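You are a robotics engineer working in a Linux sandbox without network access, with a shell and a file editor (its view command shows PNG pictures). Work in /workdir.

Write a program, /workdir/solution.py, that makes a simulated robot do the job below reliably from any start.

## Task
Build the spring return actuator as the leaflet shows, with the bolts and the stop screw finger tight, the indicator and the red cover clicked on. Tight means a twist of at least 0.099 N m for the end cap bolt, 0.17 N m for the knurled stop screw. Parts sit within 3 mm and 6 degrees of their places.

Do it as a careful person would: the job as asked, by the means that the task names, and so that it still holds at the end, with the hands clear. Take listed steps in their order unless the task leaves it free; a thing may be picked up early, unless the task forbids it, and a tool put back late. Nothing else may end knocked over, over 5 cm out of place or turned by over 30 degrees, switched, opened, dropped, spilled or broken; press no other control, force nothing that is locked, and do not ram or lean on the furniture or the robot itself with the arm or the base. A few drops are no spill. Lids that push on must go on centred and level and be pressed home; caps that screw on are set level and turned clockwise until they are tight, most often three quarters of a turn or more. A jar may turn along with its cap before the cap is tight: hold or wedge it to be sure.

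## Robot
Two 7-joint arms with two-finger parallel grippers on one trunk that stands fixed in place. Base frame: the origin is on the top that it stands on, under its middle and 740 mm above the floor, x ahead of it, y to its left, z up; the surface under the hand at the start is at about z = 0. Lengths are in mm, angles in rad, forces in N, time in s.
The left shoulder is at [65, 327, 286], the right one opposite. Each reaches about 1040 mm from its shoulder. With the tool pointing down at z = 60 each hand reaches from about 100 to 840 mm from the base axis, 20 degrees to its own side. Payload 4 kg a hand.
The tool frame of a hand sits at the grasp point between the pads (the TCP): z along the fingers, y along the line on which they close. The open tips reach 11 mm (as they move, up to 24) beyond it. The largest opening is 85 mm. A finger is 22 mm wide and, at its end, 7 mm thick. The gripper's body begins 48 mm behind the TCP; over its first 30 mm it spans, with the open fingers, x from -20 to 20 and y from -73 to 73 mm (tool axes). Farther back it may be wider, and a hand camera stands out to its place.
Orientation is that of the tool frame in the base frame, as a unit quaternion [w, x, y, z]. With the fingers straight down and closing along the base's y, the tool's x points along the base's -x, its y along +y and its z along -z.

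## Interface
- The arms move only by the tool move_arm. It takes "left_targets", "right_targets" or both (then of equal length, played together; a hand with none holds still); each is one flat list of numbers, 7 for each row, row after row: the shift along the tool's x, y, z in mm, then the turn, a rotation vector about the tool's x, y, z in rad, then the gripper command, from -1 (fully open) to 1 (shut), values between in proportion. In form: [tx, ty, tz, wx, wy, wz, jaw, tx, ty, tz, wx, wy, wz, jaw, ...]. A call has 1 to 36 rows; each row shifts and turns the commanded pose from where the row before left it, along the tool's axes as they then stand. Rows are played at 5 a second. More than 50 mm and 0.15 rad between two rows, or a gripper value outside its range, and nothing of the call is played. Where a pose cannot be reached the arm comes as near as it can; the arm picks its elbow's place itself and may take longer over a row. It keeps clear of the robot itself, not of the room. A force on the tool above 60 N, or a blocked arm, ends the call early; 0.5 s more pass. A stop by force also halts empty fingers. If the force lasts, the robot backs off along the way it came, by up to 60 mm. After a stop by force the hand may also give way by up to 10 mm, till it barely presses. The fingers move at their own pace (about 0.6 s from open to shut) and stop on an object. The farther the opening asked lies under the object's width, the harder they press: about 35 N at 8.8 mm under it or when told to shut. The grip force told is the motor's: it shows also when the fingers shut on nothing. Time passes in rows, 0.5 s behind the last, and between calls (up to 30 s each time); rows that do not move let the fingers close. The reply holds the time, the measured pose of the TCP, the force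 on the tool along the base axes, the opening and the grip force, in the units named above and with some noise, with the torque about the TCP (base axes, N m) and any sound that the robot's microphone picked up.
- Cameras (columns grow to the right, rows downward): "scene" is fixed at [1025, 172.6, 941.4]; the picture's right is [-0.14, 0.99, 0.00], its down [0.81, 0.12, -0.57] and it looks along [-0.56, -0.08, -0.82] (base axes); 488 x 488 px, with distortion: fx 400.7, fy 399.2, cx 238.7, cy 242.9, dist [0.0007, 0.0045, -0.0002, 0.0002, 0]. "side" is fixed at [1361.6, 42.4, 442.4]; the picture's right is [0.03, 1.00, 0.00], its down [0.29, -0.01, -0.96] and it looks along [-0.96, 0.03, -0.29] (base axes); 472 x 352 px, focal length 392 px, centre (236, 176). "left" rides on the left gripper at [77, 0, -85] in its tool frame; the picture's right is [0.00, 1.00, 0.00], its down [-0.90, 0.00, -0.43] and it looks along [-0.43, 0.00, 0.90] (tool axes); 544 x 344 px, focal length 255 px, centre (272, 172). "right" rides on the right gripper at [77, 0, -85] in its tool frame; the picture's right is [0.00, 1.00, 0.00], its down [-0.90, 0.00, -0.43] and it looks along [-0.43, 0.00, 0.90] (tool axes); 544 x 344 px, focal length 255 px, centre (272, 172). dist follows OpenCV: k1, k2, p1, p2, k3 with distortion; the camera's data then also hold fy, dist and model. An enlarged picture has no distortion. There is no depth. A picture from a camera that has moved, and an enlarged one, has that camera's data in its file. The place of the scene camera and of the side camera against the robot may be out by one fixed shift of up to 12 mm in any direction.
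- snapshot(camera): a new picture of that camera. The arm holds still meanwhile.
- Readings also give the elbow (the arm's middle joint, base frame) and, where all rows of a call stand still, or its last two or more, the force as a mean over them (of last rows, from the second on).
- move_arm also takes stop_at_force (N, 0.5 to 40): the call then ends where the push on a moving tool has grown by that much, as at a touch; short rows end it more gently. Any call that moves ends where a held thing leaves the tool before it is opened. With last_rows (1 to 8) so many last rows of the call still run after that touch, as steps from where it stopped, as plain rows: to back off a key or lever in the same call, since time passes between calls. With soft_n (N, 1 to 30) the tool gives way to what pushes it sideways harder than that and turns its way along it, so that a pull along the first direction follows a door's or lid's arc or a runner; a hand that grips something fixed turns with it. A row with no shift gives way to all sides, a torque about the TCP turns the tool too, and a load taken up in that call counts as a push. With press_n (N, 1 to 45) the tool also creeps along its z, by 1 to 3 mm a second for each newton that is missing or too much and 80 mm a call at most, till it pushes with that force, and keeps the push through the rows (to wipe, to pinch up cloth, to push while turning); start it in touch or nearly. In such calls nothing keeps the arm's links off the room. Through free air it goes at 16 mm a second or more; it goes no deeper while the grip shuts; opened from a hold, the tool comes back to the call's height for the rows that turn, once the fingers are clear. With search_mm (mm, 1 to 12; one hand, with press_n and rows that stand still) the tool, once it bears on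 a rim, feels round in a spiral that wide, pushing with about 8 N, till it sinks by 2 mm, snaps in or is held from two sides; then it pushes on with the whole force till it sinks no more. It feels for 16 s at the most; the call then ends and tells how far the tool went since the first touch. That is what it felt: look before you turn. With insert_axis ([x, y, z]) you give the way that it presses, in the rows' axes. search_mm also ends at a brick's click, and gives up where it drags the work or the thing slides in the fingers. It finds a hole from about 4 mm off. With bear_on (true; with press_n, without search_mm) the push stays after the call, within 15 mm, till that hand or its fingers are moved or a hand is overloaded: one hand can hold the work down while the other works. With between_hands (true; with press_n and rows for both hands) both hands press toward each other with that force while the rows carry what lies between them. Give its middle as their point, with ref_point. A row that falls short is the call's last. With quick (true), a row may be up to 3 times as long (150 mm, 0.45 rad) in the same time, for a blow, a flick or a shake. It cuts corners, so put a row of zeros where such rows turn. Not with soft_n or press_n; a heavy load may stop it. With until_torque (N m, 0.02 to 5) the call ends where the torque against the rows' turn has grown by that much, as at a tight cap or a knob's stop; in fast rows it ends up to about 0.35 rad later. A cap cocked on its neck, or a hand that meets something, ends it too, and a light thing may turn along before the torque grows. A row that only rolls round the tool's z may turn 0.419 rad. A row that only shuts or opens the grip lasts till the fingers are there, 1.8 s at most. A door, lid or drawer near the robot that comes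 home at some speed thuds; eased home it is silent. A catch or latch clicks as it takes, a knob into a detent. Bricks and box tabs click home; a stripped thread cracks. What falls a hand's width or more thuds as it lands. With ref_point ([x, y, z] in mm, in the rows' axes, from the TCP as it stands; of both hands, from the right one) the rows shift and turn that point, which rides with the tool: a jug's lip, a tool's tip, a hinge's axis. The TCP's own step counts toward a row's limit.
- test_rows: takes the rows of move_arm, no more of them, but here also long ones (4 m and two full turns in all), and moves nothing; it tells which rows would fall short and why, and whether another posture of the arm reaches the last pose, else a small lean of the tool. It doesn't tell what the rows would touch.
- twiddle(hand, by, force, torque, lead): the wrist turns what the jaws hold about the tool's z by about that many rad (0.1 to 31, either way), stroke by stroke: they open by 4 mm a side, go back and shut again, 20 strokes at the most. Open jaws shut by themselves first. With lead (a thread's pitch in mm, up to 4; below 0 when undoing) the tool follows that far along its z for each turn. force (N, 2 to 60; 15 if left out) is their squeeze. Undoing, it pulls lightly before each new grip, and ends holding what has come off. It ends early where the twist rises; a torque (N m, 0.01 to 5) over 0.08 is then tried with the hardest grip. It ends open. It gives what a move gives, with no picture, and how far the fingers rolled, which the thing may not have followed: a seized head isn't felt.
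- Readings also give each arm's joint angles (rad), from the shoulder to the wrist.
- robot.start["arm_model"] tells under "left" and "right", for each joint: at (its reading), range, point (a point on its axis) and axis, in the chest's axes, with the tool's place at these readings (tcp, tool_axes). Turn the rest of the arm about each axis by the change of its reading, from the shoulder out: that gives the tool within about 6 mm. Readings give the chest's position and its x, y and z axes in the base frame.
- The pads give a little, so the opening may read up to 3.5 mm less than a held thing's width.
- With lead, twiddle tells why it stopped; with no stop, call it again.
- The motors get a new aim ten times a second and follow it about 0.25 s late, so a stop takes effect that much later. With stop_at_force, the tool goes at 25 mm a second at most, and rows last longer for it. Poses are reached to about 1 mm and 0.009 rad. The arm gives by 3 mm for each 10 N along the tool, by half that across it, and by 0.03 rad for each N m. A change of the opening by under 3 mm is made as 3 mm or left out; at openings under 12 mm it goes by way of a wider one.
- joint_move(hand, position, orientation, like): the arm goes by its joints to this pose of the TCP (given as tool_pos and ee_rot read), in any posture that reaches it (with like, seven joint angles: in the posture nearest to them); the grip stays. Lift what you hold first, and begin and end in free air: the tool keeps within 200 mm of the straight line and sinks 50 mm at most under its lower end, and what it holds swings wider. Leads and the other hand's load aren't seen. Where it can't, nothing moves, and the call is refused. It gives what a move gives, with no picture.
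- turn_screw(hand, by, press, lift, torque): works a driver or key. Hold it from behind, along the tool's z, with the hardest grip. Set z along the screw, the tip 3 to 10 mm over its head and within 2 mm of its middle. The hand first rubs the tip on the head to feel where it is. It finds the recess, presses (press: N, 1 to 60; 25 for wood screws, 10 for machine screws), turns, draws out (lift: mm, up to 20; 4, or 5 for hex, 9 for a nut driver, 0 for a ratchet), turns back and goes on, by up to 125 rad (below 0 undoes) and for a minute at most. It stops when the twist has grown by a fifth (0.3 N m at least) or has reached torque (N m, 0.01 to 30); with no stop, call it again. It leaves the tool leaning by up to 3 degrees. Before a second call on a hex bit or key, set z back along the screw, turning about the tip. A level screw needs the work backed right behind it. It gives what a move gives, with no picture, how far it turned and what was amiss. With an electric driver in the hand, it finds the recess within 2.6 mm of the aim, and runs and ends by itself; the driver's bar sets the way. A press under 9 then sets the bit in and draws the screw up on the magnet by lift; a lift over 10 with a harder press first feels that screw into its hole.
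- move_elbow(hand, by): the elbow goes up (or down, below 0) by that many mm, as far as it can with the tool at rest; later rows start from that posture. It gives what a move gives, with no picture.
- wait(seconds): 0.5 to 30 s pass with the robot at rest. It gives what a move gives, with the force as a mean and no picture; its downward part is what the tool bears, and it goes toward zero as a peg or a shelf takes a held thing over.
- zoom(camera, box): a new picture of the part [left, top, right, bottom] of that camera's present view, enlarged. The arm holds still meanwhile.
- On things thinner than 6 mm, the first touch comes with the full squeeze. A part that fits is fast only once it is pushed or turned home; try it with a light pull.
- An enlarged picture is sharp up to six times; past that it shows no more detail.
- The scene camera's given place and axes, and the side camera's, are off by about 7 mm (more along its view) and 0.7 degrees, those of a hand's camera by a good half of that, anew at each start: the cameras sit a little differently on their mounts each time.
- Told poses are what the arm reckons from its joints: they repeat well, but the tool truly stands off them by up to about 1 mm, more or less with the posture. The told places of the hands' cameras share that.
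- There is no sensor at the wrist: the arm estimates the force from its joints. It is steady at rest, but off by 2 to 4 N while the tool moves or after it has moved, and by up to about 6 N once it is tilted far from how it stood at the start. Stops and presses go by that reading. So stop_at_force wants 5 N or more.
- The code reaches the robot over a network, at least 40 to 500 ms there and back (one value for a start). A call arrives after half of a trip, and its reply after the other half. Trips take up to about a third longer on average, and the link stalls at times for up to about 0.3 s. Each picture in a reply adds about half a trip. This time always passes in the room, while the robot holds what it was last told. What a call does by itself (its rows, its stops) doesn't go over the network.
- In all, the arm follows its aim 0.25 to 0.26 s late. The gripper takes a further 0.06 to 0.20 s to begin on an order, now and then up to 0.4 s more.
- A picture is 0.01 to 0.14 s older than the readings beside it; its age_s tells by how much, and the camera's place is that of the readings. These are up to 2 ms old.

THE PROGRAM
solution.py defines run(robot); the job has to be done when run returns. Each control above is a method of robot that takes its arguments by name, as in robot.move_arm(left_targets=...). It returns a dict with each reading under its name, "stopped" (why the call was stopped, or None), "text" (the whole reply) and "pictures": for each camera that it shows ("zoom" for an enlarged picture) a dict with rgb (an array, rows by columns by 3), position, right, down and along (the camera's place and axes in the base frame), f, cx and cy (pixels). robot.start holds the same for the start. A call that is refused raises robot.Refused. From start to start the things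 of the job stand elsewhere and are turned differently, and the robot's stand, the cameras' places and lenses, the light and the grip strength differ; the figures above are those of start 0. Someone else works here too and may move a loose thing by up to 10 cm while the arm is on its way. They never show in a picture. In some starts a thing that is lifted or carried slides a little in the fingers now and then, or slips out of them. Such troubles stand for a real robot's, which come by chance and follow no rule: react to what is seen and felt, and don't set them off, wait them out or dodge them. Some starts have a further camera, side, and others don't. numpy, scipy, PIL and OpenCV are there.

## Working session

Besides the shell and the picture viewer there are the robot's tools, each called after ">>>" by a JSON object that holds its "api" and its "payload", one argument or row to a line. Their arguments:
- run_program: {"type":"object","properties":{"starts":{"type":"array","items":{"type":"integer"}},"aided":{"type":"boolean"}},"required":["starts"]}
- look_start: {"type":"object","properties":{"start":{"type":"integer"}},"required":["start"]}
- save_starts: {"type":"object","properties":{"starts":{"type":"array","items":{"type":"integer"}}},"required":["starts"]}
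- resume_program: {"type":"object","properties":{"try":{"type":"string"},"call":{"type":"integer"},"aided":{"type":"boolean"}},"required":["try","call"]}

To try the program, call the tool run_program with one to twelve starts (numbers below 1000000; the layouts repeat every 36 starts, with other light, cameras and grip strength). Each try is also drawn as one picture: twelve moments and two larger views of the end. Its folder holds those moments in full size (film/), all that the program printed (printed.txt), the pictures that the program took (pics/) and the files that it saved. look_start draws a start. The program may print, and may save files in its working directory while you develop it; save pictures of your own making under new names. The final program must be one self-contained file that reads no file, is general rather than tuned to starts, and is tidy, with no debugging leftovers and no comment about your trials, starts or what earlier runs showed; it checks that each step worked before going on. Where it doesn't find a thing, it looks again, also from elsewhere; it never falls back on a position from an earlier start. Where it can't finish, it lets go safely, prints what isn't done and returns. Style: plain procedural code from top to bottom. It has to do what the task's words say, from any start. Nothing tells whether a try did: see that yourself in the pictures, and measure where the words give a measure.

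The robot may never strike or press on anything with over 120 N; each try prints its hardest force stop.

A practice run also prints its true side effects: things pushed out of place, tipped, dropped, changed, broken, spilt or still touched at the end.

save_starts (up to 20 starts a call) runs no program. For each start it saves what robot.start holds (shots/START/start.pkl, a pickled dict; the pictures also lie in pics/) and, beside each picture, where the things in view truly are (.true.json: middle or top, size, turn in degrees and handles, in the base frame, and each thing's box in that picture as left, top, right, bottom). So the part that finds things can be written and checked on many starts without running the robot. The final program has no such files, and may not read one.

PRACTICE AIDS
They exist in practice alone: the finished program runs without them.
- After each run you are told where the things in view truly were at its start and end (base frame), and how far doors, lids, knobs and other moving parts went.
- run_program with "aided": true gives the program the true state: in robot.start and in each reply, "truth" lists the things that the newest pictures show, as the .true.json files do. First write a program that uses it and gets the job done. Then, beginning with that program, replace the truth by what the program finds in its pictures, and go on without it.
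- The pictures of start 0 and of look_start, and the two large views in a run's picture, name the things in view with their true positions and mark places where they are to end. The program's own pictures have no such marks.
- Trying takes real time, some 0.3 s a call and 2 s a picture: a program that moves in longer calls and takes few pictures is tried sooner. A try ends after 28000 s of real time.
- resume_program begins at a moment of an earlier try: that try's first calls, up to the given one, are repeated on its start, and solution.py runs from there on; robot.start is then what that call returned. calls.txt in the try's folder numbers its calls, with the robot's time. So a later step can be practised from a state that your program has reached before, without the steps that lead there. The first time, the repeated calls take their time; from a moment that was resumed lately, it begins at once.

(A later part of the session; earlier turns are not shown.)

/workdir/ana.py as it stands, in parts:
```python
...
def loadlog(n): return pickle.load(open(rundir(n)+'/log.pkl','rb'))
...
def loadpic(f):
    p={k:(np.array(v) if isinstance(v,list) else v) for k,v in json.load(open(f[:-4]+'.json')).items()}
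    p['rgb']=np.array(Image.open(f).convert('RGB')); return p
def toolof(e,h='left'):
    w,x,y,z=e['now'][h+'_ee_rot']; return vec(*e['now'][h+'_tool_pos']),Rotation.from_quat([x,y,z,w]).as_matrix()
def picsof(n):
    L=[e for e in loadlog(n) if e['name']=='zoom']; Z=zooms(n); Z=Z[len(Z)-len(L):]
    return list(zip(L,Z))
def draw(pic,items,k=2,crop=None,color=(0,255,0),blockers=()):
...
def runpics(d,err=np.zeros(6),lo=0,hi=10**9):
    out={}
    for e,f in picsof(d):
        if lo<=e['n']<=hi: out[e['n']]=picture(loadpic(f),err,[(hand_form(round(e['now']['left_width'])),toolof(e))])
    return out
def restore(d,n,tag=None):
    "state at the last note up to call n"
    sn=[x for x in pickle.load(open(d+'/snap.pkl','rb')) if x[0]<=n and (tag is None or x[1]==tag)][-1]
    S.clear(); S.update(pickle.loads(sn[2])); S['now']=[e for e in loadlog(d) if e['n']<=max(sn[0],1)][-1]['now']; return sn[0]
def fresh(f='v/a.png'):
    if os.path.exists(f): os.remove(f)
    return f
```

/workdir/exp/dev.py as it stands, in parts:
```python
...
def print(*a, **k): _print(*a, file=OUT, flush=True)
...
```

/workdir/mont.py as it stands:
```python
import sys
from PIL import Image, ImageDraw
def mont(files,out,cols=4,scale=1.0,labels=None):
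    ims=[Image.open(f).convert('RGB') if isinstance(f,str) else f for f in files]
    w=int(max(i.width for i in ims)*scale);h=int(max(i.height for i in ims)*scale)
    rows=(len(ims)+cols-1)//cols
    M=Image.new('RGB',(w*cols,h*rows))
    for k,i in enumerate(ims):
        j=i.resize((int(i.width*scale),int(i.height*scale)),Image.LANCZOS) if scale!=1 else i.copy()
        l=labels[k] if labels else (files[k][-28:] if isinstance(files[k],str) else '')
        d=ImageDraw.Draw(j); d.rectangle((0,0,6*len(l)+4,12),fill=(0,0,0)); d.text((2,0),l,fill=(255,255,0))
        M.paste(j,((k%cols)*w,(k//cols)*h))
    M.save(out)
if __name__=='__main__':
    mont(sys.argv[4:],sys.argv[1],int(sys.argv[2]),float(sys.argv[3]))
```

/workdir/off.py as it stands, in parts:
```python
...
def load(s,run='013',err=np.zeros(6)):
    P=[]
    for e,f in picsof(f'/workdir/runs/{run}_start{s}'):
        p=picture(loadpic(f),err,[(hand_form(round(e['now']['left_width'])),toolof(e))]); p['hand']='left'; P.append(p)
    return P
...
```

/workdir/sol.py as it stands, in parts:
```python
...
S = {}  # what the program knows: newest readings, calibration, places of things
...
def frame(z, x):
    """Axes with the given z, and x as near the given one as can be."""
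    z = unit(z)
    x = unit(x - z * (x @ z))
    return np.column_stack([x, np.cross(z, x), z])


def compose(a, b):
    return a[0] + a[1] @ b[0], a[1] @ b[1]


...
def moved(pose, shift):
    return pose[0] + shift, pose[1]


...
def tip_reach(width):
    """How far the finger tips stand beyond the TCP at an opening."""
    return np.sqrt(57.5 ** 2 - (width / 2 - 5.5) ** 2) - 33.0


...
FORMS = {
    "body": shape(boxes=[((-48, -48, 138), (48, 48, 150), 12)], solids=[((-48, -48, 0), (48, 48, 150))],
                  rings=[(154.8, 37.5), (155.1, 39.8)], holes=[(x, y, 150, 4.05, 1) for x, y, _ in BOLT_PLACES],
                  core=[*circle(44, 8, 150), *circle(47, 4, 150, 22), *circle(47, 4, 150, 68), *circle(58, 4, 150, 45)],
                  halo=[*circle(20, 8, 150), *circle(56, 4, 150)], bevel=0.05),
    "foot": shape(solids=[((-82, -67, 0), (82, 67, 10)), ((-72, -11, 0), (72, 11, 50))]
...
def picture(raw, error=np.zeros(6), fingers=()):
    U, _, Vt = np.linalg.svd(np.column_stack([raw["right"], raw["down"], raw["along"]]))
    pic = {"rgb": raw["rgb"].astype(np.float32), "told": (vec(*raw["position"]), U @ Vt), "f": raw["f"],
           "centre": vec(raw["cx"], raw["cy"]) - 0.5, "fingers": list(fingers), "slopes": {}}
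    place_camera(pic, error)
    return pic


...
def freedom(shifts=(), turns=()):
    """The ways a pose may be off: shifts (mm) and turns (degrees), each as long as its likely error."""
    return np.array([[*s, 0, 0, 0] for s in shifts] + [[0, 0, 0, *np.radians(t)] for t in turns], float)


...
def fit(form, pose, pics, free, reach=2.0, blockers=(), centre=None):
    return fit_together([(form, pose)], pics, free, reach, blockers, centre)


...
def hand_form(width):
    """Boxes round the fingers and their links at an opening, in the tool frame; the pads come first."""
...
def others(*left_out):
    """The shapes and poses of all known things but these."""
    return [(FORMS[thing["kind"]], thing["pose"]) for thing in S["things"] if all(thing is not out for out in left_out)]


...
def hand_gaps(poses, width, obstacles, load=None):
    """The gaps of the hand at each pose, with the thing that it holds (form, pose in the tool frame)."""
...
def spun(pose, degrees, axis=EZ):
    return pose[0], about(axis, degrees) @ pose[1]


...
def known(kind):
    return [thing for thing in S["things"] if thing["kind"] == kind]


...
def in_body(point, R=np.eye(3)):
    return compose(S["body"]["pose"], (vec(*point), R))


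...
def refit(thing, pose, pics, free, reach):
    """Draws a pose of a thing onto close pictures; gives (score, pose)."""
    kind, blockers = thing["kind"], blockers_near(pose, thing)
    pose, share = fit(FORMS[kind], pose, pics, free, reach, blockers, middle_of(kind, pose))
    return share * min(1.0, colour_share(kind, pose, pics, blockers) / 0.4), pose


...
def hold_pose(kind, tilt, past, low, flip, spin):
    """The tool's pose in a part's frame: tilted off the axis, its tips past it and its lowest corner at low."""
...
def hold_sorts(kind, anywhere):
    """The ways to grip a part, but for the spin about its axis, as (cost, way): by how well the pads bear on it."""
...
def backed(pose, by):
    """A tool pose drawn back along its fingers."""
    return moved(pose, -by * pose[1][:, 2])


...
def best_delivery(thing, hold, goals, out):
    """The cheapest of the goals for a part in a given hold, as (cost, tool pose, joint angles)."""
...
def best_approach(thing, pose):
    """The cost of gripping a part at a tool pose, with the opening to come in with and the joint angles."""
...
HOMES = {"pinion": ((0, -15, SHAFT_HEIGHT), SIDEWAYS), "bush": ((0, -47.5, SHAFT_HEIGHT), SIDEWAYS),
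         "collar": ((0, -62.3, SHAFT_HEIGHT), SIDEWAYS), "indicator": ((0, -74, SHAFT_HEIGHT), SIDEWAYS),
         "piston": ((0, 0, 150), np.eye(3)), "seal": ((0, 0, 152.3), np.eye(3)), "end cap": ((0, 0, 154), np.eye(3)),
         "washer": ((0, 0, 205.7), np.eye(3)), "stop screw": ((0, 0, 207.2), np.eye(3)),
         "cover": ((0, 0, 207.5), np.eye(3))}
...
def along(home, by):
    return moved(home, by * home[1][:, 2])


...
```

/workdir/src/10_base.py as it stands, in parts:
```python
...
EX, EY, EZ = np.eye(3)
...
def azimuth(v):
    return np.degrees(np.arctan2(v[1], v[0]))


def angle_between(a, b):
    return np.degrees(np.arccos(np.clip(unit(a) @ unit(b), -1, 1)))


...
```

```bash
cd /workdir
cat > nt.sh <<'EOF'
#!/bin/bash
# nt.sh run start from-pattern : short notes
f=runs/$1_start$2/notes.txt
sed -n "/${3:-surveyed}/,\$p" $f | grep -v "${4:-hover\|bias}" | sed 's/np.float64//g; s/stopped in\.\. \?//; s/ \+/ /g' | cut -c1-${5:-130}
EOF
chmod +x nt.sh; for s in 0 12 13; do echo == $s; ./nt.sh 016 $s "inspected seal" xxxx; done; echo == 6;  ./nt.sh 016 6 "measured piston"
```

```text
== 0
[376 t=659] inspected seal B[-299.97 19.3 16.64] T0.0 z@-18 x@-45.4 0.95 0.94
[376 t=659] grasp seal ((0, 0, -2.8, 0, 180), (4.6), 18.6)
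[379 t=668] hover seal [0.19 0.38 0. ] 0.99 0.95
[381 t=670] hover seal [-0.06 -0.04 0. ] 0.94 0.95
[384 t=673] bias seal [-0.08 -0.36 1.35] [-0. 0.69 0.19] 5.30
[388 t=679] slide seal [ 0.27 0.07 -0.27] [ 0. -0.48 -0.13] 0.46 0.48
[390 t=683] guarded seal -0.50 None
[397 t=692] measured seal [ 0.33 -0.79 3.57] [ 0.79 -0.67 -0. ] 0.83 3
[401 t=698] inspected seal B[ 0.83 -0.22 156.54] T0.0 z@113 x@60.0 0.82 0.86
[401 t=698] grasp seal None
Trying again: the seal can't be gripped where it lies.
[406 t=707] inspected seal B[ 0.99 -0.2 156.49] T0.0 z@-179 x@60.0 0.81 0.82
[406 t=707] grasp seal None
Trying again: the seal can't be gripped where it lies.
[411 t=716] inspected seal B[ 1. -0.2 156.36] T0.0 z@-76 x@60.0 0.83 0.85
[411 t=716] grasp seal None
Trying again: the seal can't be gripped where it lies.
[416 t=725] inspected seal B[ 0.82 -0.32 156.61] T0.0 z@-72 x@60.0 0.82 0.84
[416 t=725] grasp seal None
Trying again: the seal can't be gripped where it lies.
[421 t=733] inspected seal B[ 0.92 -0.43 156.56] T0.0 z@-157 x@60.0 0.83 0.83
[421 t=733] grasp seal None
Trying again: the seal can't be gripped where it lies.
[426 t=742] inspected seal B[ 0.75 -0.28 156.74] T0.0 z@-64 x@60.0 0.81 0.85
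[426 t=742] grasp seal None
Trying again: the seal can't be gripped where it lies.
[431 t=751] inspected seal B[ 0.81 -0.22 156.47] T0.0 z@-70 x@60.0 0.83 0.88
[431 t=751] grasp seal None
Trying again: the seal can't be gripped where it lies.
Stopped: the seal could not be fitted.
Not done: seal, end cap, bolts, washer, stop screw, cover.
real 768 cpu 164
== 12
[371 t=668] inspected seal B[-300.15 19.87 16.25] T0.0 z@-124 x@-45.5 0.93 0.93
[371 t=668] grasp seal ((0, 0, -2.8, 0, 180), (4.8), 18.6)
[374 t=677] hover seal [0.57 0.26 0. ] 0.93 0.93
[376 t=679] hover seal [-0.23 0.07 0. ] 0.94 0.93
[379 t=682] bias seal [-0.2 -0.31 1.14] [0. 1.39 0.37] 5.20
[383 t=689] slide seal [ 0.04 0.83 -3.1 ] [0. 0.47 0.13] 0.59 0.45
[385 t=693] guarded seal -0.20 None
[392 t=703] measured seal [-0.64 -0.43 6.24] [-0.19 -0.83 0. ] 0.62 3
[396 t=710] inspected seal B[ 0.81 -1.6 158.05] T0.0 z@-123 x@120.9 0.78 0.82
[396 t=710] grasp seal None
Trying again: the seal can't be gripped where it lies.
[401 t=719] inspected seal B[ 0.31 -1.5 158.13] T0.9 z@22 x@120.9 0.67 0.76
[401 t=719] grasp seal None
Trying again: the seal can't be gripped where it lies.
[406 t=727] inspected seal B[ 1.49 -1.77 157.59] T0.0 z@174 x@120.8 0.68 0.76
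[406 t=727] grasp seal None
Trying again: the seal can't be gripped where it lies.
[411 t=740] inspected seal B[ 1.3 -1.55 157.95] T0.0 z@60 x@120.8 0.64 0.62
[411 t=740] grasp seal None
Trying again: the seal can't be gripped where it lies.
[416 t=749] inspected seal B[ 0.91 -1.5 157.79] T0.0 z@10 x@120.8 0.71 0.76
[416 t=749] grasp seal None
Trying again: the seal can't be gripped where it lies.
[421 t=758] inspected seal B[ 1.57 -0.77 157.46] T0.0 z@63 x@120.8 0.71 0.73
[421 t=758] grasp seal None
Trying again: the seal can't be gripped where it lies.
[426 t=768] inspected seal B[ 1.24 -0.71 156.32] T0.0 z@-106 x@120.8 0.80 0.81
[426 t=768] grasp seal None
Trying again: the seal can't be gripped where it lies.
Stopped: the seal could not be fitted.
Not done: seal, end cap, bolts, washer, stop screw, cover.
real 795 cpu 185
== 13
[428 t=811] inspected seal B[-300.28 20.39 16.35] T0.0 z@147 x@-45.7 0.90 0.89
[428 t=811] grasp seal ((0, 0, -2.8, 0, 180), (4.3), 18.6)
[432 t=819] hover seal [ 0.06 -0.14 0. ] 1.00 0.90
[434 t=820] hover seal [0.05 0. 0. ] 0.94 0.90
[437 t=824] bias seal [ 0.25 -0.32 1.16] [ 0. -0.33 -0.09] 5.10
 !! [439] joint_move [] stopped (left hand): the held thing left the tool; the commanded pose is now the measured one
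Trying again: a move was cut short (stopped (left hand): the held thing left the tool; the commanded pose is now the measured one)
[445 t=836] inspected seal B[-222.81 -43.35 2.71] T0.0 z@-149 x@-45.7 0.62 0.63
[445 t=836] grasp seal None
Trying again: the seal can't be gripped where it lies.
[451 t=846] inspected seal B[-221.92 -40.12 1.22] T0.0 z@125 x@-45.7 0.57 0.56
[451 t=846] grasp seal None
Trying again: the seal can't be gripped where it lies.
[457 t=855] inspected seal B[-222. -40.53 1.24] T0.0 z@92 x@-45.7 0.57 0.57
[457 t=855] grasp seal None
Trying again: the seal can't be gripped where it lies.
[463 t=863] inspected seal B[-221.56 -40.38 1.07] T0.0 z@118 x@-45.7 0.57 0.56
[463 t=863] grasp seal None
Trying again: the seal can't be gripped where it lies.
[469 t=872] inspected seal B[-221.79 -39.5 0.17] T0.0 z@128 x@-45.7 0.59 0.55
[469 t=872] grasp seal None
Trying again: the seal can't be gripped where it lies.
[475 t=881] inspected seal B[-222.11 -41.09 2.02] T0.0 z@130 x@-45.7 0.55 0.57
[475 t=881] grasp seal None
Trying again: the seal can't be gripped where it lies.
[481 t=890] inspected seal B[-222.12 -40.67 1.37] T0.0 z@-65 x@-45.7 0.57 0.58
[481 t=890] grasp seal None
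Trying again: the seal can't be gripped where it lies.
Stopped: the seal could not be fitted.
Not done: seal, end cap, bolts, washer, stop screw, cover.
real 859 cpu 192
== 6
[317 t=595] measured piston [-0.44 0.36 0.32] [ 0.07 -0.09 -0.5 ] 0.76 3
[321 t=605] inspected spring B[-473.64 -53.55 18.14] T0.0 z@-1 x@-45.8 0.94 0.94
[321 t=605] grasp spring ((30, -2, 2, 0, 30), (4.1), 29.6)
Trying again: it found no way there; nothing moved.
[352 t=695] inspected spring B[-474.51 -53.62 17.8 ] T0.0 z@138 x@0.0 0.91 0.92
[352 t=695] grasp spring ((30, -2, 2, 0, 30), (4.3), 29.6)
Trying again: it found no way there; nothing moved.
Trying again: it found no way there; nothing moved.
Trying again: it found no way there; nothing moved.
Trying again: it found no way there; nothing moved.
Trying again: it found no way there; nothing moved.
Trying again: it found no way there; nothing moved.
Trying again: it found no way there; nothing moved.
Stopped: the spring could not be fitted.
The hand could not be parked: it found no way there; nothing moved.
Not done: springs, seal, end cap, bolts, washer, stop screw, cover.
real 843 cpu 179
```

```bash
cd /workdir && echo == 9;  ./nt.sh 016 9 "inspected seal" hover; echo == 3;  ./nt.sh 016 3 "inspected seal"
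```

```text
== 9
[467 t=868] inspected seal B[-300.09 20.2 17.21] T0.0 z@-152 x@-45.6 0.96 0.93
[467 t=868] grasp seal ((0, 0, -2.8, 0, 180), (4.6), 18.6)
[475 t=882] bias seal [ 0.44 -0.16 0.59] [ 0. -0.53 -0.15] 5.20
[479 t=888] slide seal [ 0. -0.59 2.15] [-0. 0.57 0.15] 0.44 0.87
[481 t=892] guarded seal -0.70 None
[488 t=901] measured seal [0.49 0.31 1.29] [ 0.52 0.59 -0. ] 0.84 3
[492 t=908] inspected end cap B[-177.52 31.08 0.32] T0.0 z@158 x@86.6 0.75 0.74
[492 t=908] grasp end cap ((0, 0, 38.5, 0, 120), (1.3), 43.6)
[500 t=922] bias end cap [-0.11 0.19 0.07] [ 0.03 0.02 -0. ] 28.80
[505 t=930] slide end cap [ 0.17 -0.3 -4.24] [-0.22 -0.13 0.07] 0.67 0.55
[507 t=935] guarded end cap 0.40 None
[508 t=947] pressed -1.20 None
[515 t=959] measured end cap [-0.12 -0.02 6.61] [-0.12 0.33 2.36] 0.21 17
[519 t=963] inspected end cap B[ -1.24 5.6 154.76] T3.7 z@105 x@-176.3 0.34 0.72
[519 t=963] grasp end cap ((0, 0, 38.5, 180, 285), (0.4), 43.6)
[527 t=974] bias end cap [-0.12 0.44 0.29] [0.18 0.05 0.12] 30.00
[531 t=978] slide end cap [ 0.13 -0.48 -0.64] [0.06 0.01 0.05] 0.70 0.68
[533 t=981] guarded end cap -0.10 None
[534 t=998] pressed -3.30 None
[541 t=1009] measured end cap [ 1.08 0.1 -0.19] [-0.1 -0.1 2.57] 0.73 3
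[546 t=1016] inspected bolt B[147.74 54.44 52.74] T0.0 z@-15 x@0.4 0.74 0.72
[546 t=1016] grasp bolt ((0, 0, -1.5, 0, 330), (0.1), 27)
[554 t=1024] bias bolt [-0.05 0.03 0.57] [ 0.17 0.3 -0. ] 13.20
[559 t=1032] slide bolt [ 0. -0. -0.61] [0.02 0.03 0. ] 0.80 0.57
[561 t=1037] guarded bolt 1.10 the force on the tool changed
[568 t=1046] measured bolt [-0.21 -1.14 9.98] [ 0.59 0.04 -0.24] 0.49 28
[572 t=1051] inspected bolt B[-36.25 -36.99 198.85] T0.0 z@140 x@-42.9 0.68 0.73
[572 t=1051] grasp bolt ((0, 0, -1.5, 0, 30), (0.3), 27)
[580 t=1061] bias bolt [-0.03 -0.01 0.15] [ 0.25 -0.43 0. ] 13.20
[585 t=1069] slide bolt [-0.07 -0.04 0.98] [-0.05 0.08 -0. ] 0.73 0.68
[587 t=1074] guarded bolt 1.50 the force on the tool changed
[594 t=1083] measured bolt [-0.69 -1.67 9.02] [ 0.68 -0.09 -0.31] 0.71 3
[600 t=1092] inspected bolt B[194. 54.13 53.04] T0.0 z@-12 x@0.4 0.72 0.72
[600 t=1092] grasp bolt ((0, 0, -1.5, 0, 330), (0.1), 27)
[608 t=1101] bias bolt [-0.17 0.1 0.31] [0.49 0.84 0. ] 13.20
[613 t=1107] slide bolt [-0.09 0.05 0.65] [-0.04 -0.07 0. ] 0.80 0.70
[615 t=1112] guarded bolt 1.40 the force on the tool changed
[622 t=1121] measured bolt [ 0.39 -0.4 9.03] [-0.07 0.4 -0.58] 0.61 3
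[627 t=1128] inspected bolt B[240.26 54.05 53.21] T0.0 z@-6 x@0.4 0.81 0.80
[627 t=1128] grasp bolt ((0, 0, -1.5, 0, 330), (0.1), 27)
[635 t=1138] bias bolt [ 0.05 -0.03 0.14] [-0.45 -0.78 -0. ] 13.20
[640 t=1143] slide bolt [-0.15 0.09 0.32] [ 0.72 1.25 -0. ] 0.77 0.73
[642 t=1148] guarded bolt 1.80 the force on the tool changed
[649 t=1158] measured bolt [-0.42 -1.37 8.89] [ 0.6 -0.2 -0.26] 0.60 3
[654 t=1164] inspected bolt B[286.14 54.14 53.39] T0.0 z@46 x@0.0 0.77 0.75
[654 t=1164] grasp bolt ((0, 0, -1.5, 0, 30), (0.3), 27)
[662 t=1175] bias bolt [-0.05 -0.03 0.16] [-0.08 0.14 -0. ] 12.80
[667 t=1182] slide bolt [0.05 0.03 1.81] [ 0.68 -1.17 0. ] 0.76 0.74
[669 t=1187] guarded bolt 3.40 the force on the tool changed
[670 t=1194] pressed 2.30 it sank and bears again, or is
[677 t=1203] measured bolt [-0.95 1.05 7.07] [-0.44 -0.33 -0.45] 0.42 28
[684 t=1213] inspected washer B[199.98 -17.64 15.23] T0.0 z@-59 x@-45.6 0.93 0.93
[684 t=1213] grasp washer ((0, 0, -1.2, 0, 270), (2.3), 35.6)
 !! [692] move_arm [] stopped in row 1 (left hand): the held thing left the tool; the commanded pose is now the measured one
Trying again: the fingers did not close on the washer.
[702 t=1236] inspected washer B[217.38 -17.81 7.02] T0.0 z@-128 x@-45.7 0.96 0.95
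[702 t=1236] grasp washer ((0, -2, -1.2, 0, 0), (3.5), 35.6)
[711 t=1248] bias washer [-0.13 0. -0.39] [ 0. 1.41 -0. ] 20.40
[715 t=1254] slide washer [-0.04 0. 1.14] [-0. -0.05 -0. ] 0.97 0.80
[717 t=1256] guarded washer -0.40 None
[724 t=1266] measured washer [-0.11 0.17 -0.55] [0.04 0.61 0. ] 0.97 3
[730 t=1274] inspected stop screw B[111.77 -17.92 10.64] T90.0 z@111 x@-159.5 0.60 0.63
[730 t=1274] grasp stop screw None
[739 t=1299] bias stop screw [0.11 0.03 0.06] [-0.25 0.92 -0. ] 21.20
[755 t=1326] inspected stop screw B[-180.91 10.24 9.72] T90.0 z@-15 x@-104.8 0.64 0.61
[755 t=1326] grasp stop screw None
[764 t=1345] bias stop screw [-0.5 0. -0.02] [-0. -0.98 -0. ] 21.20
[780 t=1366] inspected stop screw B[-180.47 12.62 9.99] T90.0 z@76 x@-13.8 0.52 0.52
[780 t=1366] grasp stop screw None
[789 t=1380] bias stop screw [ 0.01 -0. 0.01] [-0. -0.68 0. ] 21.20
[805 t=1397] inspected stop screw B[-180.58 11.54 10.41] T90.0 z@77 x@166.6 0.51 0.50
[805 t=1397] grasp stop screw None
[814 t=1411] bias stop screw [ 0.38 -0. 0.07] [-0. -1. -0.] 21.20
[830 t=1429] inspected stop screw B[-181.43 13.26 10.13] T90.0 z@76 x@165.6 0.52 0.51
[830 t=1429] grasp stop screw None
[839 t=1443] bias stop screw [-0.19 0. -0. ] [-0. -0.29 0. ] 21.60
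[855 t=1461] inspected stop screw B[-181.2 11.29 10.79] T90.0 z@76 x@-14.4 0.53 0.53
[855 t=1461] grasp stop screw None
[864 t=1475] bias stop screw [-0.21 0. 0.07] [-0. -0.88 -0. ] 21.60
[880 t=1493] inspected stop screw B[-180.41 12.23 10.77] T90.0 z@75 x@165.3 0.50 0.53
[880 t=1493] grasp stop screw None
[889 t=1507] bias stop screw [-0.45 0. 0.08] [0. 0.03 0. ] 21.60
[905 t=1525] inspected stop screw B[-180.62 12.81 10.5 ] T90.0 z@74 x@164.3 0.52 0.53
[905 t=1525] grasp stop screw None
[914 t=1538] bias stop screw [ 0.04 -0. 0.08] [-0. -1.04 -0. ] 21.60
Stopped: the stop screw could not be fitted.
Not done: stop screw, cover.
real 1522 cpu 293
== 3
[515 t=1085] inspected seal B[-300.2 19.24 16.57] T0.0 z@-155 x@-45.5 0.99 0.99
[515 t=1085] grasp seal ((0, 0, -2.8, 0, 180), (4.1), 18.6)
[527 t=1106] slide seal [-0.52 -0.29 1.07] [-0.01 1.42 0.38] 0.70 0.76
[529 t=1110] guarded seal -0.60 None
[537 t=1122] measured seal [ 0.25 -0.46 3.11] [ 0.69 -0.64 -0. ] 0.84 3
[541 t=1128] inspected end cap B[-143.06 -20.2 -0.18] T0.0 z@139 x@89.5 0.75 0.76
[541 t=1128] grasp end cap ((0, 0, 38.5, 180, 15), (0.4), 43.6)
[554 t=1150] slide end cap [0.24 0.06 0.46] [-0.07 0.26 -0.1 ] 0.68 0.75
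[556 t=1154] guarded end cap 2.00 the force on the tool changed
[557 t=1168] pressed -0.50 it sank and bears again, or is
[564 t=1180] measured end cap [ 1.95 -0.43 0.7 ] [0.13 0.78 1.33] 0.48 17
[570 t=1189] inspected bolt B[148.15 55.49 53.11] T0.0 z@-59 x@-0.8 0.74 0.71
[570 t=1189] grasp bolt ((0, 0, -1.5, 0, 330), (0.1), 27)
[583 t=1208] slide bolt [-0.11 0.07 -0.22] [ 0.86 1.47 -0. ] 0.70 0.53
[585 t=1211] guarded bolt 41.50 the force on the tool changed 
[586 t=1220] pressed 1.50 it sank and bears again, or is
[594 t=1232] measured bolt [-0.25 1.15 10.43] [-0.5 0.03 -0.17] 0.40 28
[598 t=1237] inspected bolt B[-35.97 38.25 198.67] T0.0 z@-47 x@-43.9 0.69 0.67
[598 t=1237] grasp bolt ((0, 0, -1.5, 0, 330), (0.0), 27)
[611 t=1252] slide bolt [-0.13 0.07 -0.01] [ 0.41 0.71 -0. ] 0.63 0.54
[613 t=1256] guarded bolt 41.50 the force on the tool changed 
[614 t=1273] pressed 39.80 None
[619 t=1277] slide bolt [-0.06 0.04 1.38] [-0.03 -0.06 -0. ] 0.73 0.54
[621 t=1280] guarded bolt 41.30 the force on the tool changed 
[622 t=1298] pressed 38.10 None
[627 t=1302] slide bolt [-0.04 0.02 -0.47] [0.32 0.55 0. ] 0.53 0.54
[629 t=1306] guarded bolt 30.00 the force on the tool changed 
[630 t=1325] pressed -0.40 it sank and bears again, or is
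[638 t=1337] measured bolt [-1.29 -0.46 4.58] [ 0.25 -0.48 -0.24] 0.36 28
[644 t=1346] inspected bolt B[194.03 55.69 54.35] T0.0 z@6 x@0.2 0.70 0.70
[644 t=1346] grasp bolt ((0, 0, -1.5, 0, 330), (0.1), 27)
[656 t=1363] slide bolt [-0.12 0.07 -0.82] [0.47 0.81 0. ] 0.57 0.54
[658 t=1366] guarded bolt 42.90 the force on the tool changed 
[659 t=1375] pressed 2.70 it sank and bears again, or is
[664 t=1380] slide bolt [-0.07 0.04 0.6 ] [0.35 0.61 0. ] 0.63 0.54
[666 t=1383] guarded bolt 42.50 the force on the tool changed 
[667 t=1395] pressed 1.60 it sank and bears again, or is
[674 t=1406] measured bolt [-0.17 0.11 4.35] [-0.03 -0.1 -0.21] 0.14 28
[678 t=1411] inspected bolt B[ 40.43 -30.53 198.69] T0.0 z@-154 x@-43.7 0.66 0.67
[678 t=1411] grasp bolt ((0, 0, -1.5, 0, 30), (0.3), 27)
[691 t=1432] slide bolt [-0.22 -0.13 -1.58] [-0.61 1.05 -0. ] 0.65 0.43
[693 t=1435] guarded bolt 39.50 the force on the tool changed 
[694 t=1449] pressed -0.90 it sank and bears again, or is
[701 t=1460] measured bolt [0.13 0.23 2.76] [-0.06 0.04 -0.61] 0.17 28
[705 t=1465] inspected bolt B[ 41.78 -30.2 199.37] T0.0 z@72 x@-59.2 0.51 0.50
[705 t=1465] grasp bolt ((0, 0, -1.5, 0, 330), (0.1), 27)
[718 t=1481] slide bolt [-0.01 0. 0.17] [-0.04 -0.07 0. ] 0.72 0.57
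[720 t=1484] guarded bolt 41.80 the force on the tool changed 
[721 t=1497] pressed 0.80 it sank and bears again, or is
[728 t=1508] measured bolt [-0.25 -0.07 3.79] [ 0.03 -0.13 0.03] 0.15 28
[732 t=1514] inspected bolt B[ 40.23 -31.26 198.77] T0.0 z@-118 x@-44.1 0.68 0.67
[732 t=1514] grasp bolt ((0, 0, -1.5, 0, 330), (0.0), 27)
[745 t=1529] slide bolt [-0.18 0.11 0.15] [0.33 0.58 0. ] 0.75 0.57
[747 t=1532] guarded bolt 41.40 the force on the tool changed 
[748 t=1540] pressed 1.00 it sank and bears again, or is
[755 t=1551] measured bolt [-0.09 -0.61 1.59] [ 0.25 -0.02 -0.18] 0.18 28
[759 t=1557] inspected bolt B[ 40.01 -32.51 198.75] T0.0 z@15 x@-43.9 0.69 0.68
[759 t=1557] grasp bolt ((0, 0, -1.5, 0, 30), (0.3), 27)
[772 t=1577] slide bolt [-0.1 -0.06 -0.07] [-0.44 0.75 -0. ] 0.67 0.72
[774 t=1581] guarded bolt 41.60 the force on the tool changed 
[775 t=1589] pressed 0.60 it sank and bears again, or is
[782 t=1600] measured bolt [-0.24 0.56 11.75] [-0.19 -0.06 0.21] 0.16 28
[786 t=1606] inspected bolt B[ 39.27 -32.45 198.89] T0.0 z@117 x@-103.7 0.69 0.65
[786 t=1606] grasp bolt ((0, 0, -1.5, 0, 30), (0.0), 27)
[799 t=1620] slide bolt [-0.18 -0.1 0.53] [-0.71 1.24 -0. ] 0.70 0.53
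[801 t=1623] guarded bolt 41.20 the force on the tool changed 
[802 t=1630] pressed 1.20 it sank and bears again, or is
[809 t=1640] measured bolt [-0.37 0.19 0.56] [-0.05 -0.18 0.05] 0.22 28
[813 t=1646] inspected bolt B[ 38.99 -32.3 198.76] T0.0 z@123 x@-103.7 0.68 0.70
[813 t=1646] grasp bolt ((0, 0, -1.5, 0, 30), (0.0), 27)
[826 t=1661] slide bolt [-0.18 -0.11 -0.14] [-0.31 0.54 0. ] 0.70 0.53
[828 t=1665] guarded bolt 41.20 the force on the tool changed 
[829 t=1673] pressed 0.80 it sank and bears again, or is
[836 t=1683] measured bolt [-0.89 0.8 10.44] [-0.21 -0.25 0.15] 0.26 28
[840 t=1689] inspected bolt B[ 40.67 -33.96 199.66] T0.0 z@-57 x@-104.0 0.51 0.54
[840 t=1689] grasp bolt ((0, 0, -1.5, 0, 30), (0.0), 27)
[853 t=1704] slide bolt [-0.15 -0.09 0.44] [-0.66 1.14 0. ] 0.72 0.53
[855 t=1707] guarded bolt 42.30 the force on the tool changed 
[856 t=1715] pressed 1.90 it sank and bears again, or is
[863 t=1726] measured bolt [-0.95 1.04 16.38] [-0.35 -0.36 0.48] 0.20 28
Stopped: the bolt could not be fitted.
Not done: bolts, washer, stop screw, cover.
real 1860 cpu 183
```

```bash
cd /workdir
cat > t1.py <<'EOF'
from ana import *
d='runs/016_start6'
for e in loadlog(d):
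    if 321<=e['n']<=389 and e['name']!='zoom': T=toolof(e); print(e['n'],e['name'][:5],np.round(T[0]).astype(int).tolist(),round(azimuth(T[1][:,0])),round(angle_between(T[1][:,2],-EZ)),np.round(e['now']['left_joint angles'],1).tolist(),round(e['now']['left_width']))
print(e['now']['right_elbow'],e['now']['right_tool_pos'],e['now']['right_joint angles'])
EOF
python3 t1.py | awk 'NR<34 || NR>44'; grep -n -i "refus\|no way" runs/016_start6/calls.txt | head -5 | cut -c1-400; sed -n '322,336p' runs/016_start6/calls.txt | cut -c1-250
```

```text
322 move_ [107, -107, 205] 75 20 [1.4, 0.2, 0.0, 2.0, -0.3, 0.6, -2.4] 30
323 move_ [107, -107, 415] 75 20 [1.4, 0.1, 0.0, 1.5, -0.2, 1.3, -2.6] 30
324 joint [19, -392, 647] 8 87 [1.0, 0.4, -0.9, 1.4, -1.2, -0.1, -1.5] 30
325 joint [84, -191, 466] 76 30 [0.6, 0.6, -1.8, 1.3, -2.3, -1.4, -0.3] 30
326 move_ [82, -190, 116] 75 30 [0.7, 0.9, -1.2, 2.0, -1.6, -0.6, -0.9] 30
328 move_ [75, -217, 68] 75 30 [0.8, 1.0, -1.1, 2.0, -1.4, -0.6, -1.1] 30
330 move_ [73, -229, 47] 75 30 [0.8, 1.1, -1.1, 2.0, -1.3, -0.6, -1.1] 30
331 move_ [73, -229, 47] 75 30 [0.8, 1.1, -1.1, 2.0, -1.3, -0.6, -1.1] 16
333 move_ [72, -229, 97] 75 30 [0.8, 1.0, -1.2, 1.9, -1.6, -0.7, -0.9] 16
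334 move_ [72, -229, 448] 75 30 [0.7, 0.7, -1.7, 1.2, -2.3, -1.4, -0.3] 16
335 move_ [73, -229, 447] 75 30 [0.7, 0.7, -1.7, 1.2, -2.3, -1.4, -0.3] 16
336 move_ [72, -230, 477] 75 30 [0.7, 0.7, -1.7, 1.1, -2.3, -1.5, -0.2] 16
337 joint [73, -228, 442] 75 30 [0.7, 0.7, -1.7, 1.3, -2.3, -1.4, -0.3] 16
338 move_ [73, -230, 92] 75 30 [0.8, 1.0, -1.1, 1.9, -1.6, -0.6, -0.9] 16
339 move_ [72, -230, 62] 75 30 [0.8, 1.0, -1.0, 1.9, -1.4, -0.6, -1.1] 16
340 move_ [73, -230, 47] 75 30 [0.8, 1.0, -1.0, 2.0, -1.4, -0.6, -1.1] 16
341 move_ [73, -229, 47] 75 30 [0.8, 1.0, -1.0, 2.0, -1.3, -0.6, -1.1] 22
342 move_ [78, -207, 85] 75 30 [0.8, 0.9, -1.1, 2.0, -1.5, -0.5, -1.0] 22
343 move_ [82, -192, 112] 75 30 [0.7, 0.9, -1.1, 2.0, -1.6, -0.6, -1.0] 22
344 move_ [82, -192, 462] 75 30 [0.5, 0.6, -1.7, 1.3, -2.4, -1.4, -0.2] 22
345 joint [53, -431, 748] -61 100 [0.9, 0.6, -1.1, 1.1, -1.2, 0.1, -1.2] 22
346 joint [84, -229, 435] 45 20 [1.2, 0.5, -0.4, 0.9, -0.0, 1.6, -2.3] 22
347 move_ [84, -229, 85] 45 20 [1.1, 0.8, -0.4, 1.6, -0.0, 0.6, -2.1] 22
348 move_ [84, -229, 86] 45 20 [1.1, 0.8, -0.4, 1.7, -0.0, 0.6, -2.2] 85
350 move_ [84, -229, 365] 45 20 [1.1, 0.5, -0.4, 1.2, -0.1, 1.3, -2.3] 85
351 joint [206, -280, 204] -15 20 [1.2, 1.1, -0.0, 0.5, -0.3, 1.8, -1.0] 85
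353 move_ [206, -280, 204] -15 20 [1.2, 1.1, -0.0, 0.5, -0.3, 1.8, -1.0] 30
354 joint [249, -522, 627] -18 98 [0.9, 0.9, -0.9, 0.9, -1.3, 0.2, -0.6] 30
355 joint [83, -191, 466] 75 30 [0.5, 0.6, -1.7, 1.3, -2.4, -1.4, -0.2] 30
356 move_ [82, -191, 116] 75 30 [0.7, 0.8, -1.1, 2.0, -1.6, -0.5, -0.9] 30
358 move_ [75, -219, 68] 75 30 [0.8, 1.0, -1.0, 2.0, -1.4, -0.5, -1.1] 30
360 move_ [72, -231, 46] 75 30 [0.8, 1.0, -1.0, 2.0, -1.4, -0.5, -1.1] 30
361 move_ [73, -231, 46] 75 30 [0.8, 1.0, -1.0, 2.0, -1.4, -0.5, -1.1] 16
374 move_ [82, -194, 458] 75 30 [0.6, 0.6, -1.7, 1.3, -2.4, -1.3, -0.2] 22
375 move_ [86, -180, 484] 75 30 [0.5, 0.6, -1.7, 1.3, -2.4, -1.4, -0.2] 22
376 move_ [89, -165, 510] 75 30 [0.5, 0.6, -1.8, 1.2, -2.4, -1.5, -0.2] 22
377 move_ [94, -151, 537] 75 30 [0.5, 0.5, -1.8, 1.1, -2.5, -1.5, -0.1] 22
378 move_ [97, -136, 562] 75 30 [0.5, 0.5, -1.8, 1.0, -2.5, -1.6, -0.1] 22
379 move_ [100, -122, 588] 75 30 [0.5, 0.5, -1.8, 1.0, -2.5, -1.7, -0.1] 22
380 move_ [105, -107, 613] 75 30 [0.5, 0.5, -1.8, 0.9, -2.5, -1.8, -0.1] 22
[129.9, -455.9, 681.0] [300.8, -719.6, 379.4] [-1.023, 0.349, -0.002, 1.197, 0.0, 1.597, -0.026]
322 630.6 s move_arm
323 633.7 s move_arm
324 638.6 s joint_move
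325 643.7 s joint_move
326 645.9 s move_arm
327 646.0 s zoom
328 647.3 s move_arm
329 647.4 s zoom
330 649.4 s move_arm
331 650.6 s move_arm
332 650.7 s zoom
333 652.3 s move_arm
334 656.0 s move_arm
335 657.0 s move_arm
336 658.7 s move_arm
```

View /workdir/runs/016_start6/film.png

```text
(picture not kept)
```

```bash
cd /workdir && cat > t1.py <<'EOF'
from ana import *
import sol
d='runs/016_start9'
restore(d,755,'inspected'); t=S['things'][-1]; home=in_body(*HOMES['stop screw']); kind='stop screw'
goals=[along(spun(home,s),9) for s in range(0,360,15)]; out=lambda by:by*EZ
names=['bench']+[x['kind'] for x in S['things'] if x is not t]
for cost,way in hold_sorts(kind,False):
    if way[0] in(40,50) and way[3]==0:
        h=hold_pose(kind,*way,0); r=best_delivery(t,h,goals,out); pose=compose(goals[0],h)
        g=hand_gaps([pose,moved(pose,2*EZ),backed(pose,45)],24.6,others(t)).min(0)
        print(way,round(cost,1),round(r[0],1),[(names[k],round(g[k],1)) for k in np.argsort(g)[:2]],end=' ')
        for spin in (0,180):
          for end in [frame(t['pose'][1][:,2],EZ)]:
            P=compose((t['pose'][0],end),hold_pose(kind,*way,spin))
            if angle_between(P[1][:,2],-EZ)<56: print('appr',round(best_approach(t,P)[0],1),hand_gaps([P],35,others()).min(0)[[0,-4]].round(1),end='')
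        print()
L=loadlog(d); restore(d,690); w=known('washer')[0]; print(w['pose'][0])
for e in L[686:694]: T=toolof(e); print(e['n'],e['name'],T[0],azimuth(T[1][:,1]),e['now']['left_width'],e['now']['left_ft_force'],T[0][2]-tip_reach(21.6))
P=runpics(d,S['camera_error'],684,702); mont([draw(p,[(FORMS['washer'],w['pose'])],1) for p in list(P.values())[1:5]],fresh(),2,1.0)
EOF
OMP_NUM_THREADS=1 python3 t1.py
```

```text
(40, -2, -5, 0) 1.5 1.3 [('end cap', np.float64(5.9)), ('washer', np.float64(7.1))] appr inf [4.  6.8]
(40, 0, -5, 0) 0.6 1.3 [('end cap', np.float64(5.6)), ('washer', np.float64(6.2))] appr inf [2.  6.7]
(40, 2.5, 0, 0) 2.1 1.3 [('washer', np.float64(10.0)), ('end cap', np.float64(10.5))] appr inf [-0.5  6.8]
(40, 2.5, -5, 0) 0.4 1.3 [('washer', np.float64(5.5)), ('end cap', np.float64(5.5))] appr inf [-0.5  6.8]
(40, 5, 0, 0) 0.9 1.3 [('washer', np.float64(9.8)), ('end cap', np.float64(10.5))] appr inf [-3.   6.7]
(40, 5, -5, 0) 0.5 1.3 [('washer', np.float64(5.0)), ('end cap', np.float64(5.5))] appr inf [-3.   6.7]
(40, 8, 0, 0) 0.6 1.3 [('washer', np.float64(9.7)), ('end cap', np.float64(10.5))] appr inf [-6.   6.7]
(40, 8, -5, 0) 0.9 1.3 [('washer', np.float64(4.8)), ('end cap', np.float64(5.5))] appr inf [-6.   6.7]
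(50, 0, -5, 0) 1.6 2.1 [('end cap', np.float64(5.5)), ('washer', np.float64(5.7))] appr inf [3.4 6.7]
(50, 2.5, -5, 0) 0.4 2.1 [('washer', np.float64(5.2)), ('end cap', np.float64(5.5))] appr inf [0.9 6.8]
(50, 5, 0, 0) 0.9 2.1 [('washer', np.float64(9.7)), ('end cap', np.float64(10.5))] appr inf [-1.6  6.7]
(50, 5, -5, 0) 0.5 2.1 [('washer', np.float64(4.9)), ('end cap', np.float64(5.5))] appr inf [-1.6  6.7]
(50, 8, 0, 0) 0.4 2.1 [('washer', np.float64(9.7)), ('end cap', np.float64(10.5))] appr inf [-4.6  6.7]
(50, 8, -5, 0) 0.7 2.1 [('washer', np.float64(4.8)), ('end cap', np.float64(5.5))] appr inf [-4.6  6.7]
[517.15 330.88  15.38]
687 joint_move [516.7 331.1 118.7] -134.92251329507124 35.7 [-1.2, 0.5, -1.4] 94.444781897193
688 zoom [516.7 331.1 118.7] -134.92251329507124 35.7 [-1.2, 0.5, -1.4] 94.444781897193
689 move_arm [517.2 331.3  63.2] -134.9226351480901 35.7 [-1.3, -0.2, -1.8] 38.94478189719299
690 zoom [517.2 331.3  63.2] -134.9226351480901 35.7 [-1.3, -0.2, -1.8] 38.94478189719299
691 move_arm [516.7 331.2  38.4] -134.9226351480901 35.7 [-0.7, -1.5, -2.6] 14.144781897192985
692 move_arm [516.8 330.9  38.5] -134.92231093747813 0.0 [-0.9, 0.7, -1.7] 14.244781897192986
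693 move_arm [516.9 330.9  38.5] -134.92231093747813 35.9 [-0.9, 0.7, -1.7] 14.244781897192986
694 move_arm [516.7 330.9  69.2] -134.92231093747813 35.9 [-0.4, -0.3, -2.2] 44.94478189719299
```

View /workdir/v/a.png

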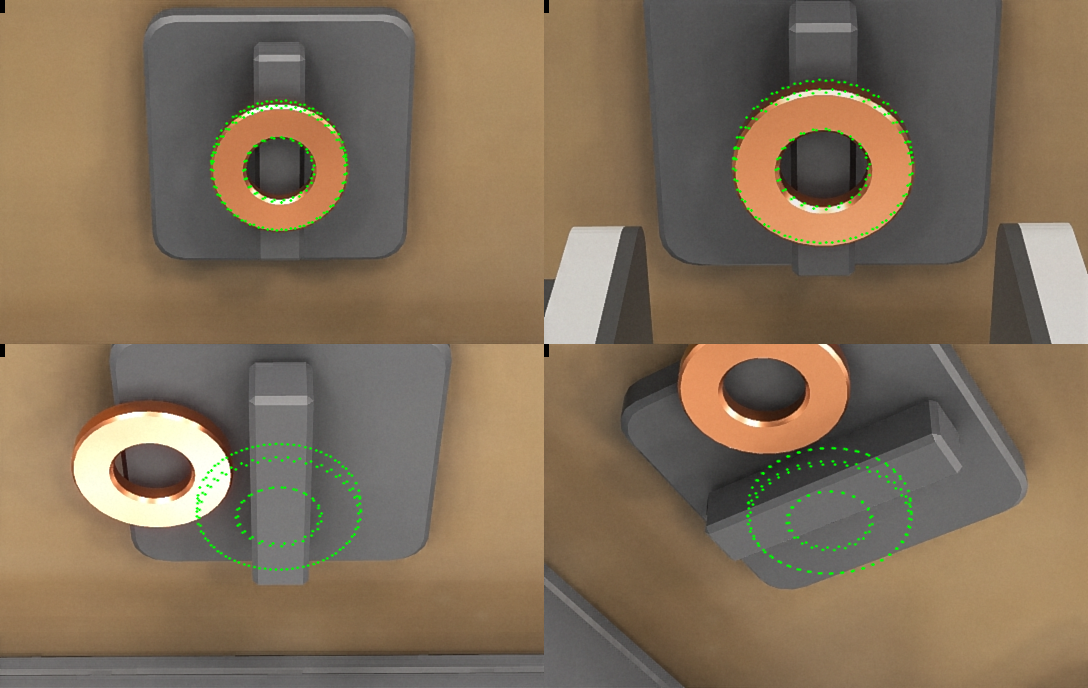

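```bash
cd /workdir && cat > t1.py <<'EOF'
from ana import *
import collections
R=collections.defaultdict(list)
for d in sorted(glob.glob('runs/016_*')):
    sn=pickle.load(open(d+'/snap.pkl','rb')); L=loadlog(d); Z=picsof(d)
    for k,(n,tag,_) in enumerate(sn):
        if tag!='bias' or sn[k-1][1]!='hover' or sn[k-2][1]!='hover' or sn[k-4][1]!='inspected': continue
        restore(d,n,tag); kind=S['held']['kind']
        restore(d,sn[k-1][0],'hover'); t=S['things'][-1]
        if t['kind']!=kind or t['pose'][0][2]>100: continue
        P=[picture(loadpic(f),S['camera_error'],[(hand_form(round(e['now']['left_width'])),toolof(e))]) for e,f in Z if e['n'] in(sn[k-1][0],sn[k-2][0])]
        s,q=refit(t,t['pose'],P,freedom(2*np.eye(3),[2*EZ]),2.0)
        if kind=='spring' and abs(q[1][2,2])<0.9 or kind=='piston': continue
        R[kind].append((t['pose'][0][2],q[0][2],np.hypot(*(q[0]-t['pose'][0])[:2]),s))
for k,v in R.items(): v=np.array(v); v=v[np.abs(v[:,0]-np.median(v[:,0]))<3]; print(k,len(v),'mean',v.mean(0),'sd',v.std(0))
EOF
OMP_NUM_THREADS=1 python3 t1.py; for s in 3 9 13; do ./nt.sh 016 $s surveyed "hover\|bias\|slide\|measured\|guarded\|pushed" | sed '/inspected seal/q' | grep -B1 -A1 "None$\|Trying\|not there\|!!" | grep -v "^--\|pressed\|snap" ; echo; done
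```

```text
pinion 6 mean [18.67 20.41  1.18  0.58] sd [0.45 0.25 0.19 0.04]
bush 7 mean [23.42 24.85  2.12  0.6 ] sd [0.21 0.35 0.25 0.07]
collar 6 mean [20.77 22.23  0.75  0.63] sd [0.57 0.8  0.51 0.02]
indicator 9 mean [25.31 27.34  1.14  0.84] sd [0.39 0.47 0.33 0.08]
spring 30 mean [18.31 19.02  0.34  0.94] sd [0.28 0.49 0.1  0.02]
seal 5 mean [16.83 17.09  0.18  0.96] sd [0.28 0.31 0.12 0.02]
end cap 2 mean [0.29 0.47 0.18 0.77] sd [0.19 0.06 0.05 0.01]
bolt 6 mean [53.5  53.64  0.16  0.75] sd [0.55 0.51 0.08 0.01]
washer 1 mean [7.17 9.01 0.74 0.96] sd [0. 0. 0. 0.]
stop screw 8 mean [10.52 10.57  0.57  0.52] sd [0.36 0.54 0.32 0.04]
[144 t=290] grasp indicator ((90, 8, -7, 180, 90), (0.9), 51.4)
Trying again: the indicator did not go in.
[191 t=417] inspected indicator B[ 323.81 -135.08 25.28] T90.0 z@89 x@-1.3 0.54 0.55
[191 t=417] grasp indicator ((90, 5, -7, 180, 300), (1.6), 51.4)
Trying again: the indicator did not go in.
[238 t=540] inspected indicator B[ 324.58 -136.25 24.99] T90.0 z@89 x@-1.1 0.54 0.56
[238 t=540] grasp indicator ((90, 8, -7, 0, 300), (2.0), 51.4)
Trying again: the indicator did not go in.
[285 t=665] inspected indicator B[ 323.95 -135.74 25.56] T90.0 z@-90 x@0.2 0.84 0.84

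[268 t=505] inspected spring B[-93.92 -91.61 7.55] T90.0 z@179 x@-91.0 0.67 0.73
[268 t=505] grasp spring None
[292 t=572] inspected spring B[ 37.85 -126.66 7.47] T90.0 z@-105 x@164.7 0.85 0.88

[256 t=484] inspected spring B[-139.69 -55.69 7.34] T90.0 z@-90 x@-0.0 0.47 0.46
[256 t=484] grasp spring None
[281 t=547] inspected spring B[-174.29 14.09 7.27] T90.0 z@15 x@-74.9 0.79 0.79
```

```bash
cd /workdir && sed -n 2p runs/016_start13/notes.txt | cut -c1-700; ./nt.sh 016 13 "inspected piston" "bias" | head -22; python3 - <<'EOF'
from ana import *
d='runs/016_start13'
L=loadlog(d); last={}
for e in L:
    if e['truth']:
        T=e['truth']['things'] if isinstance(e['truth'],dict) else e['truth']
        sp=[(tuple(t['centre']),t['tilt']) for t in T if 'spring' in t['name'] and t['tilt']>20]
        if sp: print(e['n'],sp); break
print(T[0])
EOF
```

```text
body [0, 0, 0]; foot [0, 0, 0]; leaflet [304, 273, 129]; end cap [-63, 169, -1]; piston [-184, -57, 70]; tray [240, -135, 0]; rack [240, 54, 0]; spring plate [-300, -111, 0]; seal plate [-300, 20, 0]; piston holder [-165, -121, 0]; washer stand [201, -18, 0]; pinion [160, -136, 18]; indicator [324, -136, 25]; bush [218, -130, 23]; collar [270, -136, 21]; seal [-300, 19, 17]; cover [388, 36, 0]; spring [-402, -83, 19]; spring [34, -173, 19]; spring [-400, -118, 19]; spring [-45, -152, 19]; spring [-87, -178, 19]; spring [-187, -217, 19]; washer [200, -18, 15]; bolt [286, 54, 54]; bolt [148, 55, 54]; bolt [240, 54, 54]; bolt [194, 55, 54]; stop screw [112, -160, 11]
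[182 t=341] inspected piston B[-184.03 -56.59 70.35] T9.0 z@92 x@122.4 0.77 0.77
[182 t=341] grasp piston ((10, 0, 2, 0, 165), (1.8), 30)
[185 t=352] hover piston [-0.14 -0.06 0. ] 0.79 0.77
[187 t=354] hover piston [-0.03 -0.07 0. ] 0.79 0.77
[195 t=370] slide piston [-0.13 0.02 -1.56] [-0.12 -0.49 -0.62] 0.67 0.77
[197 t=376] guarded piston -1.50 None
[198 t=383] pressed -2.70 it sank and bears again, or is
[205 t=393] measured piston [-0.57 0.38 -0.14] [-0.23 -0.09 0.72] 0.80 3
[210 t=402] inspected spring B[-400.41 -116.77 17.72] T0.0 z@-152 x@-45.7 0.90 0.91
[210 t=402] grasp spring ((0, -2, 8, 0, 315), (0.6), 29.6)
[214 t=411] hover spring [-0.21 -0.22 0. ] 0.94 0.90
[216 t=413] hover spring [-0.06 0.02 0. ] 0.94 0.90
[223 t=425] slide spring [-0.01 0.01 0.24] [ 0.17 0.17 -0. ] 0.91 0.92
[225 t=429] guarded spring -1.50 None
[232 t=439] measured spring [-0.2 0.02 -1.06] [0.22 0.22 0. ] 0.92 3
[237 t=447] inspected spring B[-402.26 -82.16 18.07] T0.0 z@-45 x@-45.7 0.97 0.97
[237 t=447] grasp spring ((0, 0, 8, 180, 150), (0.7), 29.6)
[241 t=456] hover spring [-0.31 -0.13 0. ] 0.94 0.97
[243 t=458] hover spring [ 0.1 -0. 0. ] 0.95 0.97
 !! [249] joint_move ['heard: thud'] stopped (left hand): the held thing left the tool; the commanded pose is now the measured one
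Trying again: a move was cut short (stopped (left hand): the held thing left the tool; the commanded pose is now the measured one)
[256 t=484] inspected spring B[-139.69 -55.69 7.34] T90.0 z@-90 x@-0.0 0.47 0.46
249 [((300.0, -2.0, 8.0), 90)]
{'name': 'actuator pinion', 'centre': [375.0, 120.0, 100.0], 'size': [26.0, 26.0, 122.0], 'yaw': 45.0, 'tilt': 90, 'foot_top_z': [87.0, 113.0]}
```

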